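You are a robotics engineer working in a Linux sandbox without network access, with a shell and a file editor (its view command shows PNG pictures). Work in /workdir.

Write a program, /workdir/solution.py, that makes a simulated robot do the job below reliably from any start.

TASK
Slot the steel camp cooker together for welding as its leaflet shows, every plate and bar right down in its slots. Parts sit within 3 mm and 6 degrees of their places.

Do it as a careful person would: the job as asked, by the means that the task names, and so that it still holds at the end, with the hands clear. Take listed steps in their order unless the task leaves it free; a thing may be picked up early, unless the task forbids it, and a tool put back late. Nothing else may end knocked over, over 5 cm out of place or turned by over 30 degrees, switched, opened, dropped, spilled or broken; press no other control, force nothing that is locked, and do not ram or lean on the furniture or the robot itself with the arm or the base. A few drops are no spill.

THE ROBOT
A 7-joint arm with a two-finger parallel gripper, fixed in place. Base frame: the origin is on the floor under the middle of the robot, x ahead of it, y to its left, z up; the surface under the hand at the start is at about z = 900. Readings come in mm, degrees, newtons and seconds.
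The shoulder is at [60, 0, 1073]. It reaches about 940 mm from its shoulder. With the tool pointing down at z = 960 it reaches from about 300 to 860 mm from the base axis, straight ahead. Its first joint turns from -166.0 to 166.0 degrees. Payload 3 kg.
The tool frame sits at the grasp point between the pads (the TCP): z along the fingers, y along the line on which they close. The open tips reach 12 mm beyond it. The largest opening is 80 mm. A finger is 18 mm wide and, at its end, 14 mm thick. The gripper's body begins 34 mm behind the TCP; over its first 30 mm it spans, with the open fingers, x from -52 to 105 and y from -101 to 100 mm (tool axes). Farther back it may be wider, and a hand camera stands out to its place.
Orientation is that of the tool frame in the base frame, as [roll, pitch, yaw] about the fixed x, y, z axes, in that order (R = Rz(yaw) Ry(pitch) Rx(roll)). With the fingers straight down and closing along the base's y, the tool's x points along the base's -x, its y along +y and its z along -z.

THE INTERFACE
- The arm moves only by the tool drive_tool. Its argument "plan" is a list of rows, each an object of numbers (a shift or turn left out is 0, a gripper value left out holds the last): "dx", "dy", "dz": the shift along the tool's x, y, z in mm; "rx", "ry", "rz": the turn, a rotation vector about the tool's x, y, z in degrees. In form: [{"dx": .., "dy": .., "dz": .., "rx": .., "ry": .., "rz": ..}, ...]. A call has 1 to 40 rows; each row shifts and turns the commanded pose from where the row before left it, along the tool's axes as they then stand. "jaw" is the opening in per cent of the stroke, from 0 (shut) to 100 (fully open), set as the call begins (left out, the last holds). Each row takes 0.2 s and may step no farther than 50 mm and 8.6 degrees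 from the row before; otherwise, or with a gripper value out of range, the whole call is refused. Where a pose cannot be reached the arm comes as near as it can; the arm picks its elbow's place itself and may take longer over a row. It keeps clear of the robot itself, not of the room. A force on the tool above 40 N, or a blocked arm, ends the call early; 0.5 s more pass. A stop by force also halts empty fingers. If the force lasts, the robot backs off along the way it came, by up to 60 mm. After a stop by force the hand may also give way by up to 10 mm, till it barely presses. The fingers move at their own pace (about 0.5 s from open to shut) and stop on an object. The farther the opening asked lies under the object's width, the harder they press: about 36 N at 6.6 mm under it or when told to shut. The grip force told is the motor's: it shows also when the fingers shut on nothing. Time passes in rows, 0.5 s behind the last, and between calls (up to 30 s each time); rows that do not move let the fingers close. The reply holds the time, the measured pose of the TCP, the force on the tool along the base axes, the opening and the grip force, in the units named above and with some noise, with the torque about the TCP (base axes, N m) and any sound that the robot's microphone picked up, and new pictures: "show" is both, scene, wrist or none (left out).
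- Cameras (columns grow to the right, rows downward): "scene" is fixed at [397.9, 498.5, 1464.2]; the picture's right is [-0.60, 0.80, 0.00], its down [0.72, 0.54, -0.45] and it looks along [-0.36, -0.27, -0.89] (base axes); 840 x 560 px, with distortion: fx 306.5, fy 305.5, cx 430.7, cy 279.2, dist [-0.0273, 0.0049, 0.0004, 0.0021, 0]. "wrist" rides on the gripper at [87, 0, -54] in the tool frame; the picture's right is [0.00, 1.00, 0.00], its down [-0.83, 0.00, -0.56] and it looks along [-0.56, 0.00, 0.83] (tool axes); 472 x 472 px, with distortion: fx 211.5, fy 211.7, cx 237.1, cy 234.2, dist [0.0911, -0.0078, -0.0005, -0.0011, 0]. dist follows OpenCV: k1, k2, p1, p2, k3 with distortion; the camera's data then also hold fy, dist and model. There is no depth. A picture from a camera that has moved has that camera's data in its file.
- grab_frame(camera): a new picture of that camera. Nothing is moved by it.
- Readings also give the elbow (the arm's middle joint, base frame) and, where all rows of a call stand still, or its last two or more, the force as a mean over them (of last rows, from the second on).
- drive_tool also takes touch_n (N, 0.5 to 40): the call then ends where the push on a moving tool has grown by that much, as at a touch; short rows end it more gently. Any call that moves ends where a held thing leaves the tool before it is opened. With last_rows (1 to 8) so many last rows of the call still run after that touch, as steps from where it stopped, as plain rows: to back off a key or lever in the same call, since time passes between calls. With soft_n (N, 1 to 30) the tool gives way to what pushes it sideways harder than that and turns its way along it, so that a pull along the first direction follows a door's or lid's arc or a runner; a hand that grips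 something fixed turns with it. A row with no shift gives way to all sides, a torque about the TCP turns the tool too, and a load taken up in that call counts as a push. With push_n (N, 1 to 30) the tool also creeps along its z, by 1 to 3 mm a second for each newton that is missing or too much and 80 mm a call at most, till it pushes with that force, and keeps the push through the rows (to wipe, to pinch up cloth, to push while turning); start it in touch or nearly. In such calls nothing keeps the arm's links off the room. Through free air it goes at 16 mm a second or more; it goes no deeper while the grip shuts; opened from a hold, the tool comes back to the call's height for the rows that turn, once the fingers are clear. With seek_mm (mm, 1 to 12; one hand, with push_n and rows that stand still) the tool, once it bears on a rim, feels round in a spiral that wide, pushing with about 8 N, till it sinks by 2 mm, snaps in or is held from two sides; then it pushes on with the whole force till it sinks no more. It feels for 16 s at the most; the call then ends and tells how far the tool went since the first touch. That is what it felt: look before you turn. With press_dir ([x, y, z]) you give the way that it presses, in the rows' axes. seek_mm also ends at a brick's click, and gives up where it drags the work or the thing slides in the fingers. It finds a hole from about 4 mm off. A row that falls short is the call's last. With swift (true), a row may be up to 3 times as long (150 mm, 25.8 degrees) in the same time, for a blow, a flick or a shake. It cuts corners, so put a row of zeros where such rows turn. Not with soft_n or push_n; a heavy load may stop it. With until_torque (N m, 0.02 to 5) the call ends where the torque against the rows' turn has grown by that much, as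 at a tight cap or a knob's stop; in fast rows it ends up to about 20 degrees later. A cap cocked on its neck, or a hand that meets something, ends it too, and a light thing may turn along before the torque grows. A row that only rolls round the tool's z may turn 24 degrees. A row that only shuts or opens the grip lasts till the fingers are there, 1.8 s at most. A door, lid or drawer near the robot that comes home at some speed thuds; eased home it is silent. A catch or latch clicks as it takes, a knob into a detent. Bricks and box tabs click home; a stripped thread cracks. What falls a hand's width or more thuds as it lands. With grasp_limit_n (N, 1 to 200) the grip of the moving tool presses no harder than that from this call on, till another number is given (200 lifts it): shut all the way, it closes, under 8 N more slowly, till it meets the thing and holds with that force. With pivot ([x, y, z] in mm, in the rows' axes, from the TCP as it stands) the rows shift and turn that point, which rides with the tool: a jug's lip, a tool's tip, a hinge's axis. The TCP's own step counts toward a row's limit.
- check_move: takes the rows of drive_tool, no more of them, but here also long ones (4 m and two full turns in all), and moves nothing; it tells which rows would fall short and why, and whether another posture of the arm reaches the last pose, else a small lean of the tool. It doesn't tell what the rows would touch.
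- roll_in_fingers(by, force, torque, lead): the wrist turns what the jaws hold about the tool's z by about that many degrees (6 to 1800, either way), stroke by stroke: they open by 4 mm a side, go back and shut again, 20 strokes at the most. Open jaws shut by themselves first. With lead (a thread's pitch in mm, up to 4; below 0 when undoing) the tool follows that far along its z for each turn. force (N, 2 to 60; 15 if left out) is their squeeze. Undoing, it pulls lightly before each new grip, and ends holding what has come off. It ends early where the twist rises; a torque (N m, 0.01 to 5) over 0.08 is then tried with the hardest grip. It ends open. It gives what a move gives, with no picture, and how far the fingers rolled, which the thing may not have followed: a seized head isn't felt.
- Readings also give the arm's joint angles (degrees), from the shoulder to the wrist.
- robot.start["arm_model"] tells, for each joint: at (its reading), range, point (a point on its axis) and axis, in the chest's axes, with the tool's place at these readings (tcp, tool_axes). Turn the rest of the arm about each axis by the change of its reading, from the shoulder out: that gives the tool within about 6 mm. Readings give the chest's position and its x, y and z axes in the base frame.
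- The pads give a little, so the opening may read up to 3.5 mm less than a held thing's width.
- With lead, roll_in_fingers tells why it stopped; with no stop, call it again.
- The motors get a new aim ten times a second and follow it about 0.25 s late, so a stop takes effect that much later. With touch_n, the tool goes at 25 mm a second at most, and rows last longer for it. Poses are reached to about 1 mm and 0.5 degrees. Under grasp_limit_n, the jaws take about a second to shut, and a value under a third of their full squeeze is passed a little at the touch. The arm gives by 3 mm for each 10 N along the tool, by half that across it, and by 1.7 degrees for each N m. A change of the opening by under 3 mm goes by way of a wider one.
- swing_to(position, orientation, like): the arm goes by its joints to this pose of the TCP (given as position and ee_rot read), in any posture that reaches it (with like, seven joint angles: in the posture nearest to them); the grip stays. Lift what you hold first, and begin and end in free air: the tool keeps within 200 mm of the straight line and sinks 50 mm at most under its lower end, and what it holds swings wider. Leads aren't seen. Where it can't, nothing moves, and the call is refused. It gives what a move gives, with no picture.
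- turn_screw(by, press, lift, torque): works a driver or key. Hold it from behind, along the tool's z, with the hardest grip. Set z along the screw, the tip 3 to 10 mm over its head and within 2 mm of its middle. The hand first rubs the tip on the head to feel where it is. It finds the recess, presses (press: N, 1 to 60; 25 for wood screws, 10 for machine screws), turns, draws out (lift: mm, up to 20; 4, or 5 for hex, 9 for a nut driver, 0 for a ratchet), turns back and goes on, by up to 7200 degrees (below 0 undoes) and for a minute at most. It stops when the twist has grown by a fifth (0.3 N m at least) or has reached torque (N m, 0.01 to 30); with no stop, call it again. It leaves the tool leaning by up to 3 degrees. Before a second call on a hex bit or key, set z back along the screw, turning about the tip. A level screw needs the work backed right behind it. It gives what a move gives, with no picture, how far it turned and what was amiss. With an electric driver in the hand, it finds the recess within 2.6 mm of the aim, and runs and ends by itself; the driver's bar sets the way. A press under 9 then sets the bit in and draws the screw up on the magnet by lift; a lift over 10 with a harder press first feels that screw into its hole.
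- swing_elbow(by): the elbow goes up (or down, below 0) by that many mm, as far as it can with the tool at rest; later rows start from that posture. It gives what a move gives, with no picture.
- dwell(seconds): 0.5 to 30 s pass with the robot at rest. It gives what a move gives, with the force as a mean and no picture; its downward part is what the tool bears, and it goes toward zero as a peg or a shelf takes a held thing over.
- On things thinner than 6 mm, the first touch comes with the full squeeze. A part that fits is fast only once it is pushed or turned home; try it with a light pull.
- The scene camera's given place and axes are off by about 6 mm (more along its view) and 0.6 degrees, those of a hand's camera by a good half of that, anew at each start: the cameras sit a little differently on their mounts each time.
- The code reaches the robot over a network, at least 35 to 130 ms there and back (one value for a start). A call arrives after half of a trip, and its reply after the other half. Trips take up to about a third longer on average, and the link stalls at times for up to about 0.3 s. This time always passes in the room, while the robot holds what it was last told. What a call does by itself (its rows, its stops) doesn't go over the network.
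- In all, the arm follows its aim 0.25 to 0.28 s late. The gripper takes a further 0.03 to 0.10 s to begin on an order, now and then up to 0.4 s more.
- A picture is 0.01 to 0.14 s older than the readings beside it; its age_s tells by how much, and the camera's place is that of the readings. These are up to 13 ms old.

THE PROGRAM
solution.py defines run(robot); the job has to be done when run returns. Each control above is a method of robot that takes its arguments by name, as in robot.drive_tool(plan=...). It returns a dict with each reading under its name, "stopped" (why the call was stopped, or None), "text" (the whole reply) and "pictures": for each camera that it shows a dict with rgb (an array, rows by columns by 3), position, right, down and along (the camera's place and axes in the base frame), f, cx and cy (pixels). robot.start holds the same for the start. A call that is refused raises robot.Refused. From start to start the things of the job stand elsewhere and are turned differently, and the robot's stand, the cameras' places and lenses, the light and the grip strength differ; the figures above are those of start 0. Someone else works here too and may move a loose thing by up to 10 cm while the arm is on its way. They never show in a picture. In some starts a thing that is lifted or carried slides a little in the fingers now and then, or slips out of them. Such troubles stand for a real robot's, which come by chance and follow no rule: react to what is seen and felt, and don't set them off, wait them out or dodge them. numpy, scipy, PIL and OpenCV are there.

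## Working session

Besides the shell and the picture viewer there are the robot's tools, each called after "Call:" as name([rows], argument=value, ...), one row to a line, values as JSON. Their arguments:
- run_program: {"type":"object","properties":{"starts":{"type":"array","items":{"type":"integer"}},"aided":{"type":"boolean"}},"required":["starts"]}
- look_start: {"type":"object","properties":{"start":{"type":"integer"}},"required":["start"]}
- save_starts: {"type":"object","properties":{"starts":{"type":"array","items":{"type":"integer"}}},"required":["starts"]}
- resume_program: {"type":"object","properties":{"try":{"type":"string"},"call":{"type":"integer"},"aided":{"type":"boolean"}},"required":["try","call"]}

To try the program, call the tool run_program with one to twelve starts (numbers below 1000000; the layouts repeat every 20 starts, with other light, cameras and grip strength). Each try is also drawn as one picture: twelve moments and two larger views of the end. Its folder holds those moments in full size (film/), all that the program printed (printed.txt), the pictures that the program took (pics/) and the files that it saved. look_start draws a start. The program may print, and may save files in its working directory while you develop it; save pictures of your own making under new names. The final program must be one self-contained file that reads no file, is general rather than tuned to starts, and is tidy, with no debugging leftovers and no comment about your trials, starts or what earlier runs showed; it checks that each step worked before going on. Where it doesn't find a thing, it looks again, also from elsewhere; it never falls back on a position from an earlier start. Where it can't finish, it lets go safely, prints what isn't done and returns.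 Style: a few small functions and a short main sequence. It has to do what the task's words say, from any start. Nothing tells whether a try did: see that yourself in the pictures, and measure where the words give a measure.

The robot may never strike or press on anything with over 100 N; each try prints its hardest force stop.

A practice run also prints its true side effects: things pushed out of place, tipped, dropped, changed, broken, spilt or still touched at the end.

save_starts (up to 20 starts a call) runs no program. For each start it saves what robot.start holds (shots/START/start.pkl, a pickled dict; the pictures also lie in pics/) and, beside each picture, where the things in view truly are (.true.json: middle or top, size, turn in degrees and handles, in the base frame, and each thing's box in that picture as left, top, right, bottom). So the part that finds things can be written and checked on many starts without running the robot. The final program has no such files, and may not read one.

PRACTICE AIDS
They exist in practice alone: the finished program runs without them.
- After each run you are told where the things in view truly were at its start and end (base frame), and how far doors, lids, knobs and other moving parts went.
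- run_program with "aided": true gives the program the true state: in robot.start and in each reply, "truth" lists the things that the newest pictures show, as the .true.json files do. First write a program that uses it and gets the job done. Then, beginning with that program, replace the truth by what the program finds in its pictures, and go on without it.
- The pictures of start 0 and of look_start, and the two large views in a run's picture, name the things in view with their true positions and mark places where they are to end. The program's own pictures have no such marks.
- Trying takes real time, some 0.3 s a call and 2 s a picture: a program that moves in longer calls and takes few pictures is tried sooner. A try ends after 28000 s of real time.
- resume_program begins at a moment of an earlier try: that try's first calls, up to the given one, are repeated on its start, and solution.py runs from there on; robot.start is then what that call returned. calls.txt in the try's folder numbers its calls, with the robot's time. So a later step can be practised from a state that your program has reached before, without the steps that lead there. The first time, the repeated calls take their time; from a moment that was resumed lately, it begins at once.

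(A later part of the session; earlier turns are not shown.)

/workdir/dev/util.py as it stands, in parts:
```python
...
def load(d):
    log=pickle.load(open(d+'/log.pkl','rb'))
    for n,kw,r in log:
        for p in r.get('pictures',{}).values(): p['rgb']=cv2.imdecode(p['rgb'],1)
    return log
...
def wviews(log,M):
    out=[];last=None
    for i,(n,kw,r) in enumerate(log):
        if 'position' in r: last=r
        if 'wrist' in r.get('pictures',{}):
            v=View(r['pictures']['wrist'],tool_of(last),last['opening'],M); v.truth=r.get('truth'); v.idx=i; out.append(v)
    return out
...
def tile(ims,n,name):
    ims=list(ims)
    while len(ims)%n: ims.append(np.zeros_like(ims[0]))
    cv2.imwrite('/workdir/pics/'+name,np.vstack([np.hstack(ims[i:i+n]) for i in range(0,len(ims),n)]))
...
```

```bash
cd /workdir; ls; ls dev runs; cat dev/a_geom.py; cat dev/b_vis.py
```

```text
dev
pics
runs
shots
solution.py
start0
dev:
a_geom.py
b_vis.py
mv.py
rec.py
t1.py
t2.py
t3.py
t4.py
util.py
vis.py

runs:
002_start0
003_start0
004_start0
005_start0
006_start0
006_start1
006_start10
006_start11
006_start13
006_start15
006_start17
006_start19
006_start6
006_start8
"""Slots the camp cooker together: grate, two side plates, vent plate, door plate, three pot bars.

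Lengths are in mm, angles in degrees, poses are 4 x 4 matrices. A part's frame lies in the middle
of its top, with x along it, y across it (the way the fingers close) and z up.
"""
import itertools

import cv2
import numpy as np
from numpy.linalg import inv, norm
from scipy.spatial import cKDTree
from scipy.spatial.transform import Rotation

BENCH_Z = 900.0


# ---------------------------------------------------------------- poses

def pose(xyz=(0, 0, 0), yaw=0.0, pitch=0.0, roll=0.0):
    T = np.eye(4)
    T[:3, :3] = Rotation.from_euler("xyz", [roll, pitch, yaw], degrees=True).as_matrix()
    T[:3, 3] = xyz
    return T


def twist(v):
    """The pose made of a shift v[:3] and a rotation vector v[3:]."""
    T = pose(v[:3])
    T[:3, :3] = Rotation.from_rotvec(v[3:], degrees=True).as_matrix()
    return T


def offset(A, B):
    """Shift and rotation vector that lead from A to B, in A's axes."""
    D = inv(A) @ B
    return np.r_[D[:3, 3], Rotation.from_matrix(D[:3, :3]).as_rotvec(degrees=True)]


def apply(T, points):
    return np.asarray(points, float) @ T[:3, :3].T + T[:3, 3]


def raised(T, height):
    return pose((0, 0, height)) @ T


def heading(v):
    return np.degrees(np.arctan2(v[1], v[0]))


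def upright(T):
    return pose(T[:3, 3], heading(T[:3, 1]) - 90)


def unit(v):
    return v / np.maximum(norm(v, axis=-1, keepdims=True), 1e-9)


# ---------------------------------------------------------------- shapes

class Slab:
    """Flat stock: closed outlines in its frame's x-z plane, with a thickness along y."""

    def __init__(self, loops, thickness, frame=np.eye(4)):
        self.a = np.vstack(loops).astype(float)
        self.b = np.vstack([np.roll(loop, -1, axis=0) for loop in loops]).astype(float)
        self.half, self.frame = thickness / 2, frame

    def edges(self):
        h = self.half
        for (x0, z0), (x1, z1) in zip(self.a, self.b):
            yield apply(self.frame, [(x0, -h, z0), (x1, -h, z1)])
            yield apply(self.frame, [(x0, h, z0), (x1, h, z1)])
            yield apply(self.frame, [(x0, -h, z0), (x0, h, z0)])

    def hides(self, T, eye, points):
        """Which of the points the slab covers, as seen from eye, when its part is at T."""
        into = inv(T @ self.frame)
        eye = apply(into, eye)
        ray = apply(into, points) - eye
        ray -= 0.3 * unit(ray)
        low = np.insert(self.a.min(0), 1, -self.half)
        high = np.insert(self.a.max(0), 1, self.half)
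        t = (np.array([low, high]) - eye)[:, None] / np.where(ray == 0, 1e-9, ray)
        enter, leave = np.maximum(t.min(0).max(1), 0), np.minimum(t.max(0).min(1), 1)
        hidden = enter < leave
        start = (eye + (enter[hidden, None] + 1e-6) * ray[hidden])[:, None, ::2]
        run = ((leave - enter)[hidden, None] * ray[hidden])[:, None, ::2]
        side, gap = self.b - self.a, self.a - start
        det = run[..., 0] * side[:, 1] - run[..., 1] * side[:, 0] + 1e-12
        on_run = (gap[..., 0] * side[:, 1] - gap[..., 1] * side[:, 0]) / det
        on_side = (gap[..., 0] * run[..., 1] - gap[..., 1] * run[..., 0]) / det
        ahead = (on_side >= 0) & (on_side < 1) & (on_run > 0)
        hidden[hidden] = (ahead.sum(1) % 2 == 1) | (ahead & (on_run < 1)).any(1)
        return hidden


class Shape:
    """A part made of slabs, with points sampled along all its edges."""

    def __init__(self, *slabs):
        self.slabs = slabs
        points, along, ids = [], [], []
        for i, (a, b) in enumerate(e for slab in slabs for e in slab.edges()):
            length = norm(b - a)
            if length > 2.9:
                for s in np.linspace(1.3, length - 1.3, max(3, int(length / 2.5))):
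                    points.append(a + s * unit(b - a))
                    along.append(unit(b - a))
                    ids.append(i)
        self.points, self.along, self.ids = np.array(points), np.array(along), np.array(ids)
        self.length, self.width, self.height = np.ptp(self.points, axis=0)


def rectangle(x, z, length, height):
    return [(x + i * length / 2, z + k * height / 2) for i, k in ((-1, -1), (1, -1), (1, 1), (-1, 1))]


def slot(x, z, depth):
    """Left to right, a 5 mm slot with a chamfered mouth; it runs up from z if depth is positive."""
    c = z + np.sign(depth) * 1.5
    return [(x - 4, z), (x - 2.5, c), (x - 2.5, z + depth), (x + 2.5, z + depth), (x + 2.5, c), (x + 4, z)]


def tab(x, z, width, depth):
    left, right, end = x - width / 2, x + width / 2, z - depth
    return [(left, z), (left, end + 1.5), (left + 1.5, end), (right - 1.5, end), (right, end + 1.5), (right, z)]


def outline(length, height, top=(), bottom=()):
    upper = [(-length / 2, 0), *itertools.chain(*top), (length / 2, 0)]
    lower = [(-length / 2, -height), *itertools.chain(*bottom), (length / 2, -height)]
    return upper + lower[::-1]


def lying(loops, thickness):
    return Slab(loops, thickness, pose((0, 0, -thickness / 2), roll=90))


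END_OUTLINE = outline(150, 100, bottom=[slot(x, -100, 50) for x in (-55, 55)])
BASE = Shape(lying([rectangle(0, 0, 170, 170)] + [rectangle(0, y, 41.6, 4.6) for y in (-30, 30)]
                   + [rectangle(x, y, 25, 5) for x in (-30, 30) for y in (-55, 55)], 8))
GRATE = Shape(lying([rectangle(0, 0, 96, 63)] + [rectangle(x, 0, 6, 44) for x in range(-36, 37, 12)], 3),
              *[Slab([outline(96, 23, bottom=[tab(0, -23, 40, 7)])], 3, pose((0, y, 0))) for y in (-30, 30)])
SIDE = Shape(Slab([outline(150, 100, [slot(x, 0, -50 if abs(x) > 50 else -9) for x in (-55, -30, 0, 30, 55)],
                           [tab(x, -100, 24, 11) for x in (-30, 30)])], 4))
VENT = Shape(Slab([END_OUTLINE], 4))
DOOR = Shape(Slab([END_OUTLINE, rectangle(0, -47, 64, 46)], 4))
BAR = Shape(Slab([outline(144, 30, bottom=[slot(x, -30, 8) for x in (-55, 55)])], 4))
FINGER = Shape(Slab([[(0.2, 12), (16, 12), (18, -10), (30, -36), (8, -36), (6, -14), (0.2, -11)]], 23, pose(yaw=90)))
PALM = Shape(Slab([rectangle(0, -72, 50, 80)], 210))


# ---------------------------------------------------------------- pictures

class Part:
    def __init__(self, name, shape, at=None):
        self.name, self.shape, self.at = name, shape, at


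class View:
    """One picture. A hand-camera view also has the tool's pose and the shared mounting correction."""

    def __init__(self, picture, tool=None, opening=0.0, mounting=np.eye(4)):
        self.given = pose(picture["position"])
        axes = np.column_stack([picture[k] for k in ("right", "down", "along")])
        self.given[:3, :3] = Rotation.from_matrix(axes).as_matrix()
        self.focal = np.array([picture["f"], picture.get("fy", picture["f"])])
        self.centre = np.array([picture["cx"], picture["cy"]])
        self.dist = picture.get("dist", np.zeros(5))
        self.rgb = np.asarray(picture["rgb"], np.float32)
        self.light = cv2.GaussianBlur((self.rgb / 255) ** 2.2, (0, 0), 0.6)
        self.tool, self.mounting, self.hand = tool, mounting, []
        if tool is not None:
            fingers = [tool @ pose(yaw=yaw) @ pose((0, opening / 2, 0)) for yaw in (0, 180)]
            self.hand = [Part("palm", PALM, tool)] + [Part("finger", FINGER, T) for T in fingers]

    @property
    def camera(self):
        return self.given @ self.mounting

    def project(self, points):
        p = apply(inv(self.camera), points)
        x, y = (p[..., i] / np.maximum(p[..., 2], 1e-3) for i in (0, 1))
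        k1, k2, p1, p2, k3 = self.dist
        r2 = x * x + y * y
        k = 1 + r2 * (k1 + r2 * (k2 + r2 * k3))
        uv = np.stack([x * k + 2 * p1 * x * y + p2 * (r2 + 2 * x * x),
                       y * k + 2 * p2 * x * y + p1 * (r2 + 2 * y * y)], -1)
        return np.where((r2 < 4)[..., None], uv * self.focal + self.centre, -1000)

    def shows(self, uv, margin=3):
        return ((uv > margin) & (uv < np.array(self.rgb.shape[1::-1]) - 1 - margin)).all(-1)

    def sees(self, points, parts):
        seen = self.shows(self.project(points))
        for part in [*parts, *self.hand]:
            for slab in part.shape.slabs:
                seen[seen] = ~slab.hides(part.at, self.camera[:3, 3], points[seen])
        return seen


def sample(image, uv):
    uv = uv.astype(np.float32)
    return cv2.remap(image, uv[..., 0], uv[..., 1], cv2.INTER_CUBIC, borderMode=cv2.BORDER_REPLICATE)


class Edges:
    """The edge points of a part that one view sees, each with the contrast found across it."""

    def __init__(self, view, part, others, reach):
        points = apply(part.at, part.shape.points)
        along = view.project(points + 0.1 * part.shape.along @ part.at[:3, :3].T) - view.project(points)
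        seen = view.sees(points, [part, *others]) & (norm(along, axis=1) > 0.012)
        self.view, self.part, self.points, self.count = view, part, part.shape.points[seen], seen.sum()
        if self.count:
            self.uv, along = view.project(points[seen]), unit(along[seen])
            self.normal = along[:, ::-1] * (1, -1)
            self.steps = np.arange(-reach, reach + 0.1, 0.5)
            line = self.uv[:, None] + np.arange(-reach - 0.5, reach + 0.6, 0.5)[:, None] * self.normal[:, None]
            light = sum(sample(view.light, line + s * along[:, None]) for s in (-0.8, 0, 0.8)) / 3
            self.rise = norm(light[:, 2:] - light[:, :-2], axis=2)
            self.contrast = 3.6 * self.rise / (abs(light[:, 1:-1].mean(2)) + 0.005) ** 0.75
            self.weight = np.ones(self.count)
            i, j = cKDTree(self.uv).query_pairs(6, output_type="ndarray").T
            ids, apart = part.shape.ids[seen], self.uv[i] - self.uv[j]
            crowded = ((ids[i] != ids[j]) & (abs((along[i] * along[j]).sum(1)) > 0.95)
                       & (abs((apart * self.normal[i]).sum(1)) < 2.2) & (norm(apart, axis=1) < 3))
            self.weight[np.r_[i[crowded], j[crowded]]] = 0.15

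    def shift(self, points):
        return ((self.view.project(points) - self.uv) * self.normal).sum(1)

    def slopes(self):
        """Pixels across each edge per mm and degree: six columns for the part, six for the camera."""
        points = apply(self.part.at, self.points)
        slope = np.column_stack([self.shift(points + d) - self.shift(points - d) for d in 0.05 * np.eye(3)]) * 10
        columns = []
        for T, sign in ((self.part.at, 1), (self.view.camera, -1)):
            local = sign * slope @ T[:3, :3]
            columns += [local, np.radians(np.cross(apply(inv(T), points), local))]
        return np.hstack(columns)

    def misses(self, window):
        """How far each edge in the picture lies from the model's, and how distinct it is."""
        before, here, after = self.rise[:, :-2], self.rise[:, 1:-1], self.rise[:, 2:]
        miss = self.steps[1:-1] + 0.25 * (after - before) / np.maximum(2 * here - before - after, 1e-6)
        miss -= self.shift(apply(self.part.at, self.points))[:, None]
        contrast = self.contrast[:, 1:-1] * ((here >= before) & (here > after))
        distinct = contrast ** 2 / (contrast ** 2 + 0.3 ** 2)
        best = np.arange(self.count), (distinct * np.sqrt(contrast) * np.exp(-(miss / window) ** 2 / 2)).argmax(1)
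        return np.clip(miss[best], -50, 50), distinct[best]


def edges_in(views, part, others, reach):
    found = [Edges(view, part, [o for o in others if o is not part], reach) for view in views]
    return [edges for edges in found if edges.count]


def search(views, part, others, span, step):
    """Moves the part to the pose, on a grid within +-span, where most of its edges show."""
    found = edges_in(views, part, others, 30)
    axes = [np.arange(-int(s / step), int(s / step) + 1) * step for s in span]
    grid = np.array(list(itertools.product(*axes)), np.float32)
    score = -1e-3 * norm(grid, axis=1)
    for edges in found:
        merit = edges.weight[:, None] * edges.contrast / (edges.contrast + 0.5)
        merit[:, [0, -1]] = 0
        for slope, row in zip(edges.slopes()[:, :6].astype(np.float32), merit):
            score += row.take((2 * (grid @ slope) + len(row) / 2).astype(int), mode="clip")
    part.at = part.at @ twist(grid[score.argmax()])


def refine(views, part, others, freedom, camera_freedom=(0,) * 6):
    """Fits the part's pose, and the hand camera's mounting if it is given freedom, to the edges.

    A freedom is the expected error in mm and degrees. Returns the share of edges that agree.
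    """
    stiffness = 1 / np.maximum(np.r_[freedom, camera_freedom], 1e-4) ** 2
    moved, agreement = np.zeros(12), 0.0
    for window in (2.0, 1.0):
        found = edges_in(views, part, others, 6)
        for scale in np.array([1, 0.7, 0.5, 0.4]) * window if found else ():
            miss, distinct = np.hstack([edges.misses(window) for edges in found])
            slopes = np.vstack([edges.slopes() for edges in found])
            worth = np.hstack([edges.weight for edges in found])
            weighted = slopes.T * worth * distinct / (1 + (miss / scale) ** 2) ** 2
            step = np.linalg.solve(weighted @ slopes + np.diag(stiffness), weighted @ miss - stiffness * moved)
            moved += step
            part.at = part.at @ twist(step[:6])
            if any(camera_freedom):
                views[0].mounting[:] = views[0].mounting @ twist(step[6:])
            agreement = worth @ ((abs(miss) < 0.7) & (distinct > 0.3)) / max(worth.sum(), 20)
    return agreement
```

```bash
cd /workdir; cat dev/util.py dev/rec.py dev/mv.py dev/t1.py; cat solution.py | tail -80
```

```text
import pickle,glob,sys,time,os
for f in sorted(glob.glob('/workdir/dev/[a-f]_*.py')): exec(compile(open(f).read(),f,'exec'))
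def load(d):
    log=pickle.load(open(d+'/log.pkl','rb'))
    for n,kw,r in log:
        for p in r.get('pictures',{}).values(): p['rgb']=cv2.imdecode(p['rgb'],1)
    return log
def tool_of(r): return pose(r['position'],*r['ee_rot'][::-1])
def wviews(log,M):
    out=[];last=None
    for i,(n,kw,r) in enumerate(log):
        if 'position' in r: last=r
        if 'wrist' in r.get('pictures',{}):
            v=View(r['pictures']['wrist'],tool_of(last),last['opening'],M); v.truth=r.get('truth'); v.idx=i; out.append(v)
    return out
SH={'cooker base':BASE,'fire grate':GRATE,'side plate':SIDE,'door plate':DOOR,'vent plate':VENT,'pot bar':BAR}
def true_parts(truth):
    return [Part(t['name'],SH[t['name']],pose((*t['centre'][:2],t['foot_top_z'][1]),t['yaw']+90*(t['name'] in('cooker base','fire grate')))) for t in truth if t['name'] in SH]
def draw(view,parts,f=2,hand=True,gain=1.0):
    im=cv2.resize(np.clip(view.rgb*gain,0,255).astype(np.uint8)[...,::-1],None,fx=f,fy=f,interpolation=cv2.INTER_CUBIC)
    for p in list(parts)+(view.hand if hand else []):
        P=apply(p.at,p.shape.points); s=view.sees(P,parts)
        for u in view.project(P[s]):
            cv2.circle(im,tuple(np.round(((u+.5)*f-.5)*16).astype(int).tolist()),12,(0,255,0) if p in view.hand else (0,0,255),-1,cv2.LINE_AA,4)
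    return im
def tile(ims,n,name):
    ims=list(ims)
    while len(ims)%n: ims.append(np.zeros_like(ims[0]))
    cv2.imwrite('/workdir/pics/'+name,np.vstack([np.hstack(ims[i:i+n]) for i in range(0,len(ims),n)]))
def fmt(T): return np.r_[T[:3,3],Rotation.from_matrix(T[:3,:3]).as_euler('xyz',degrees=True)].round(2)
np.set_printoptions(suppress=True,linewidth=200,precision=2)

class Rec:
    """development only: records every call"""
    def __init__(s,robot):
        s._r=robot; s.start=robot.start; s.Refused=robot.Refused; s.log=[('start',{},s._slim(robot.start))]; s.truth={}
    def _slim(s,r):
        import copy
        r=dict(r); r['pictures']={k:dict(v,rgb=cv2.imencode('.png',np.ascontiguousarray(v['rgb']))[1]) for k,v in r.get('pictures',{}).items()}
        return r
    def __getattr__(s,n):
        f=getattr(s._r,n)
        def g(**kw):
            r=f(**kw); s.log.append((n,kw,s._slim(r))); return r
        return g
    def save(s):
        import pickle
        pickle.dump(s.log,open('log.pkl','wb'))
import numpy as np, pickle
from scipy.spatial.transform import Rotation as Rot

def down(yaw_deg, lean=0.0):
    """tool pointing down, its x along yaw; lean turns about tool y"""
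    a=np.radians(yaw_deg); x=np.array([np.cos(a),np.sin(a),0]); z=np.array([0,0,-1.])
    return np.c_[x,np.cross(z,x),z]@Rot.from_rotvec([0,np.radians(lean),0]).as_matrix()
CAM=np.array([87,0,-54.])
class Arm:
    def __init__(s,robot):
        s.r=robot; s.last=robot.start; s.log=[]
    @property
    def p(s): return np.array(s.last['position'],float)
    @property
    def R(s): return Rot.from_euler('xyz',s.last['ee_rot'],degrees=True).as_matrix()
    def rows(s,p,R,step=40,turn=7,p0=None,R0=None):
        p0=s.p if p0 is None else p0; R0=s.R if R0 is None else R0
        rv=Rot.from_matrix(R0.T@R).as_rotvec()
        n=int(max(1,np.ceil(np.linalg.norm(p-p0)/step),np.ceil(np.degrees(np.linalg.norm(rv))/turn)))
        out=[]
        for i in range(n):
            Ri=R0@Rot.from_rotvec(rv*i/n).as_matrix()
            d=Ri.T@(p-p0)/n
            out.append(dict(zip(('dx','dy','dz','rx','ry','rz'),map(float,np.r_[d,np.degrees(rv)/n]))))
        return out
    def go(s,p,R=None,step=40,turn=7,still=0,**kw):
        p=np.array(p,float); R=s.R if R is None else R
        rows=s.rows(p,R,step,turn)+[{'dz':0.0}]*still
        for i in range(0,len(rows),40):
            s.last=s.r.drive_tool(plan=rows[i:i+40],**kw)
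        print('go',p.round(1),'err',(s.p-p).round(2),np.degrees(Rot.from_matrix(R.T@s.R).as_rotvec()).round(2),'F',s.last['contact_force'],'T',s.last['torque'],'op',s.last['opening'],'t',s.last['time'],s.last['stopped'],s.last['joint angles'])
        return s.last
    def snap(s,name,cam='wrist'):
        r=s.r.grab_frame(camera=cam)
        pickle.dump({'pic':r['pictures'][cam],'p':s.p,'R':s.R,'truth':r.get('truth'),'keys':{k:v for k,v in r.items() if k!='pictures'}},open(name+'.pkl','wb'))
        return r
    def cam_at(s,target,dist,yaw,lean):
        R=down(yaw,lean); along=R@np.array([-0.5633,0,0.8263])
        c=np.array(target,float)-dist*along
        return s.go(c-R@CAM,R,still=2)
from util import *
for d in sorted(glob.glob('/workdir/runs/006_*')):
    log=load(d); print(d)
    for sel in ([3,4,5,6,8],[9,10,11,12],list(range(1,13))):
        M=np.eye(4); V=wviews(log,M); P=true_parts(log[0][2]['truth']); b=P[0]; T0=b.at.copy()
        vs=[V[i] for i in sel]; t=time.time()
        # per-view fits, then linear hand-eye
        A=[];y=[]
        for v in vs:
            q=Part('b',BASE,T0.copy()); search([v],q,P[1:],(10,10,0,0,0,2),1.0); ag=refine([v],q,P[1:],(5,5,5,1,1,2))
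            e=Edges(v,b,P[1:],1); A.append(e.slopes()); y.append(e.shift(apply(q.at,e.points)))
        A=np.vstack(A);y=np.hstack(y); st=1/np.array([10,10,2,1e-4,1e-4,5,4,4,4,.5,.5,.5])**2
        s=np.linalg.solve(A.T@A+np.diag(st),A.T@y); b.at=b.at@twist(s[:6]); M[:]=M@twist(s[6:])
        ag=refine(vs,b,P[1:],(5,5,2,0,0,2),(3,3,3,.5,.5,.5))
        ms=np.hstack([e.misses(1)[0][e.weight==1] for e in edges_in(vs,b,P,6)])
        print('  ',fmt(b.at),offset(np.eye(4),M),round(ag,2),'mad',np.median(abs(ms)).round(3),round(time.time()-t,1))
    if d.endswith('start0'): tile([draw(V[i],P) for i in (3,5)],2,'o.png')
import numpy as np, pickle
from scipy.spatial.transform import Rotation as Rot

def down(yaw_deg, lean=0.0):
    """tool pointing down, its x along yaw; lean turns about tool y"""
    a=np.radians(yaw_deg); x=np.array([np.cos(a),np.sin(a),0]); z=np.array([0,0,-1.])
    return np.c_[x,np.cross(z,x),z]@Rot.from_rotvec([0,np.radians(lean),0]).as_matrix()
CAM=np.array([87,0,-54.])
class Arm:
    def __init__(s,robot):
        s.r=robot; s.last=robot.start; s.log=[]
    @property
    def p(s): return np.array(s.last['position'],float)
    @property
    def R(s): return Rot.from_euler('xyz',s.last['ee_rot'],degrees=True).as_matrix()
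    def rows(s,p,R,step=40,turn=7,p0=None,R0=None):
        p0=s.p if p0 is None else p0; R0=s.R if R0 is None else R0
        rv=Rot.from_matrix(R0.T@R).as_rotvec()
        n=int(max(1,np.ceil(np.linalg.norm(p-p0)/step),np.ceil(np.degrees(np.linalg.norm(rv))/turn)))
        out=[]
        for i in range(n):
            Ri=R0@Rot.from_rotvec(rv*i/n).as_matrix()
            d=Ri.T@(p-p0)/n
            out.append(dict(zip(('dx','dy','dz','rx','ry','rz'),map(float,np.r_[d,np.degrees(rv)/n]))))
        return out
    def go(s,p,R=None,step=40,turn=7,still=0,**kw):
        p=np.array(p,float); R=s.R if R is None else R
        rows=s.rows(p,R,step,turn)+[{'dz':0.0}]*still
        for i in range(0,len(rows),40):
            s.last=s.r.drive_tool(plan=rows[i:i+40],**kw)
        print('go',p.round(1),'err',(s.p-p).round(2),np.degrees(Rot.from_matrix(R.T@s.R).as_rotvec()).round(2),'F',s.last['contact_force'],'T',s.last['torque'],'op',s.last['opening'],'t',s.last['time'],s.last['stopped'],s.last['joint angles'])
        return s.last
    def snap(s,name,cam='wrist'):
        r=s.r.grab_frame(camera=cam)
        pickle.dump({'pic':r['pictures'][cam],'p':s.p,'R':s.R,'truth':r.get('truth'),'keys':{k:v for k,v in r.items() if k!='pictures'}},open(name+'.pkl','wb'))
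        return r
    def cam_at(s,target,dist,yaw,lean):
        R=down(yaw,lean); along=R@np.array([-0.5633,0,0.8263])
        c=np.array(target,float)-dist*along
        return s.go(c-R@CAM,R,still=2)

class Rec:
    """development only: records every call"""
    def __init__(s,robot):
        s._r=robot; s.start=robot.start; s.Refused=robot.Refused; s.log=[('start',{},s._slim(robot.start))]; s.truth={}
    def _slim(s,r):
        import copy
        r=dict(r); r['pictures']={k:dict(v,rgb=cv2.imencode('.png',np.ascontiguousarray(v['rgb']))[1]) for k,v in r.get('pictures',{}).items()}
        return r
    def __getattr__(s,n):
        f=getattr(s._r,n)
        def g(**kw):
            r=f(**kw); s.log.append((n,kw,s._slim(r))); return r
        return g
    def save(s):
        import pickle
        pickle.dump(s.log,open('log.pkl','wb'))
def run(robot):
    robot=Rec(robot)
    a=Arm(robot)
    B=np.array([t for t in robot.start['truth'] if t['name']=='cooker base'][0]['centre'])+[0,0,13]
    az=heading(B-[60,0,0])
    def view(target,yaw,lean,h,tilt):
        R=down(az+yaw,lean); x=down(az+yaw)[:,0]
        c=target+[0,0,h]+x*h*np.tan(np.radians(tilt))
        a.go(c-R@CAM,R,still=3); robot.grab_frame(camera='wrist')
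    a.go(a.p+[0,0,max(0,1220-a.p[2])])
    view(B,180,10,400,22)
    view(B,100,15,340,20)
    view(B,100,0,190,25)
    view(B,180,20,200,15)
    view(B,270,0,190,25)
    view(B,345,0,190,20)
    view(B,270,15,340,20)
    view(B,225,0,260,20)
    view(B,135,0,260,20)
    view(B,150,25,210,10)
    view(B,240,-10,170,35)
    view(B,315,10,200,20)
    robot.save()
```

View /workdir/start0/pics/000_scene.png

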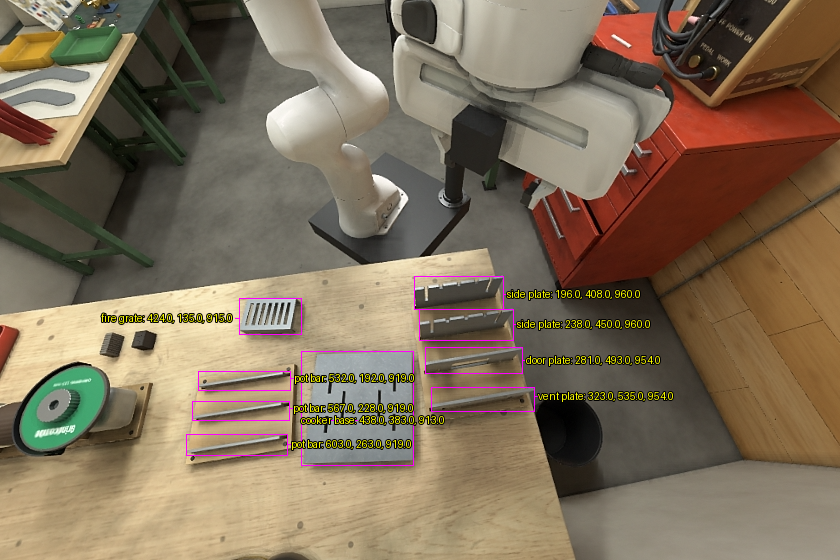

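View /workdir/start0/pics/000_wrist.png

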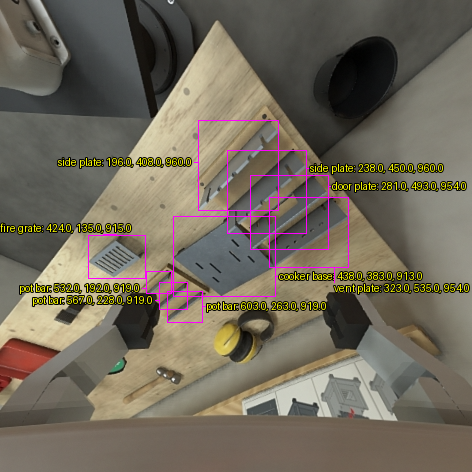

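```bash
cd /workdir/dev; cat > t5.py <<'E'
from util import *
import json
for s in range(20):
    st=pickle.load(open(f'/workdir/shots/{s}/start.pkl','rb'))
    tr={}
    for f in glob.glob(f'/workdir/shots/{s}/pics/*.true.json'):
        j=json.load(open(f))
        if s==0: print(str(j)[:300])
        items=j if isinstance(j,list) else j.get('things',j)
        for t in items: tr[(t['name'],tuple(np.round(t['centre'])))]=t
    print(s,'tcp',np.round(st['position']).astype(int),int(st['ee_rot'][2]),' '.join(f"{k[0].split()[0][:4]}({int(k[1][0])},{int(k[1][1])},{int(t['yaw'])})" for k,t in tr.items()))
E
python t5.py; cat > t6.py <<'E'
from util import *
log=load('/workdir/runs/006_start8'); V=wviews(log,np.eye(4))
tile([v.rgb.astype(np.uint8)[...,::-1] for v in V[1:]],4,'o.png')
E
python t6.py
```

```text
{'time_s': 0.0, 'things': [{'name': 'cooker base', 'centre': [438.0, 383.0, 913.0], 'size': [170.0, 170.0, 26.0], 'yaw': 128.0, 'tilt': 0, 'foot_top_z': [900.0, 926.0], 'box': [173, 216, 275, 296]}, {'name': 'fire grate', 'centre': [424.0, 135.0, 915.0], 'size': [63.0, 96.0, 30.0], 'yaw': -143.0, 't
{'time_s': 0.0, 'things': [{'name': 'cooker base', 'centre': [438.0, 383.0, 913.0], 'size': [170.0, 170.0, 26.0], 'yaw': 128.0, 'tilt': 0, 'foot_top_z': [900.0, 926.0], 'box': [301, 351, 413, 465]}, {'name': 'fire grate', 'centre': [424.0, 135.0, 915.0], 'size': [63.0, 96.0, 30.0], 'yaw': -143.0, 't
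0 tcp [ 182  414 1248] 180 cook(438,383,128) fire(424,135,-143) side(196,408,-45) side(238,450,-45) door(281,493,-45) vent(323,535,-45) pot(532,192,-45) pot(567,228,-45) pot(603,263,-45)
1 tcp [ 125  376 1170] -180 cook(396,414,53) fire(641,188,121) side(267,549,-45) side(309,592,-45) door(352,634,-45) vent(394,677,-45) pot(603,334,-45) pot(638,369,-45) pot(673,404,-45)
2 tcp [ 258  444 1184] -180 cook(425,438,-137) fire(369,170,-3) side(161,443,-45) side(203,486,-45) door(245,528,-45) vent(288,571,-45) pot(496,228,-45) pot(532,263,-45) pot(567,298,-45) cook(628,635,-45)
3 tcp [ 175  532 1258] 180 cook(430,418,-47) fire(457,192,102) side(196,479,-45) side(238,521,-45) door(281,564,-45) vent(323,606,-45) pot(532,263,-45) pot(567,298,-45) pot(602,334,-45)
4 tcp [ 518  -45 1216] 180 cook(500,441,51) fire(370,218,65) side(231,443,-45) side(274,486,-45) door(316,528,-45) vent(359,571,-45) pot(567,228,-45) pot(602,263,-45) pot(638,298,-45) knur(726,97,-45) new(726,97,-45) burn(638,8,-45) clog(680,-34,-45) cove(870,-47,-45) serv(870,-47,-45)
5 tcp [ 137  516 1167] -180 cook(550,486,-126) fire(556,226,-140) side(302,514,-45) side(344,556,-45) door(387,599,-45) vent(429,641,-45) pot(638,298,-45) pot(673,334,-45) pot(709,369,-45)
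6 tcp [ 272  352 1182] -180 cook(564,498,-40) fire(663,194,174) side(337,549,-45) side(380,592,-45) door(422,634,-45) vent(465,677,-45) pot(673,334,-45) pot(709,369,-45) pot(744,404,-45)
7 tcp [ 355  239 1221] 179 cook(433,373,-52) fire(447,150,-36) side(231,443,-45) side(274,486,-45) door(316,528,-45) vent(359,571,-45) pot(567,228,-45) pot(603,263,-45) pot(638,298,-45) knur(726,97,-45) new(726,97,-45)
8 tcp [  31  402 1178] -180 cook(524,536,41) fire(413,431,50) side(302,585,-45) side(344,627,-45) door(387,670,-45) vent(429,712,-45) pot(638,369,-45) pot(673,404,-45) pot(709,440,-45)
9 tcp [ 447  299 1166] 180 cook(453,386,-52) fire(493,135,110) side(231,443,-45) side(274,486,-45) door(316,528,-45) vent(359,571,-45) pot(567,228,-45) pot(602,263,-45) pot(638,298,-45) knur(726,97,-45) new(726,97,-45) cook(713,629,-45) burn(638,8,-45) ear(757,474,45)
10 tcp [ 198  511 1172] 180 cook(404,325,-37) fire(538,76,93) side(231,443,-45) side(274,486,-45) door(316,528,-45) vent(359,571,-45) pot(567,228,-45) pot(603,263,-45) pot(638,298,-45)
11 tcp [ 420  351 1195] -180 cook(663,96,-11) fire(592,-169,-157) side(627,300,-90) side(687,300,-90) door(747,300,-90) vent(807,300,-90) pot(712,-90,-90) pot(762,-90,-90) pot(812,-90,-90)
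12 tcp [ 416  294 1256] 180 cook(359,436,-45) fire(429,219,62) side(161,514,-45) side(203,556,-45) door(245,599,-45) vent(288,641,-45) pot(496,298,-45) pot(532,334,-45) pot(567,369,-45) knur(655,168,-45) new(655,168,-45) burn(567,79,-45)Traceback (most recent call last):
  File "/workdir/dev/t5.py", line 11, in <module>
    print(s,'tcp',np.round(st['position']).astype(int),int(st['ee_rot'][2]),' '.join(f"{k[0].split()[0][:4]}({int(k[1][0])},{int(k[1][1])},{int(t['yaw'])})" for k,t in tr.items()))
                                                                            ~~~~~~~~^^^^^^^^^^^^^^^^^^^^^^^^^^^^^^^^^^^^^^^^^^^^^^^^^^^^^^^^^^^^^^^^^^^^^^^^^^^^^^^^^^^^^^^^^^^^^^^
  File "/workdir/dev/t5.py", line 11, in <genexpr>
    print(s,'tcp',np.round(st['position']).astype(int),int(st['ee_rot'][2]),' '.join(f"{k[0].split()[0][:4]}({int(k[1][0])},{int(k[1][1])},{int(t['yaw'])})" for k,t in tr.items()))
                                                                                                                                                ~^^^^^^^
KeyError: 'yaw'
```

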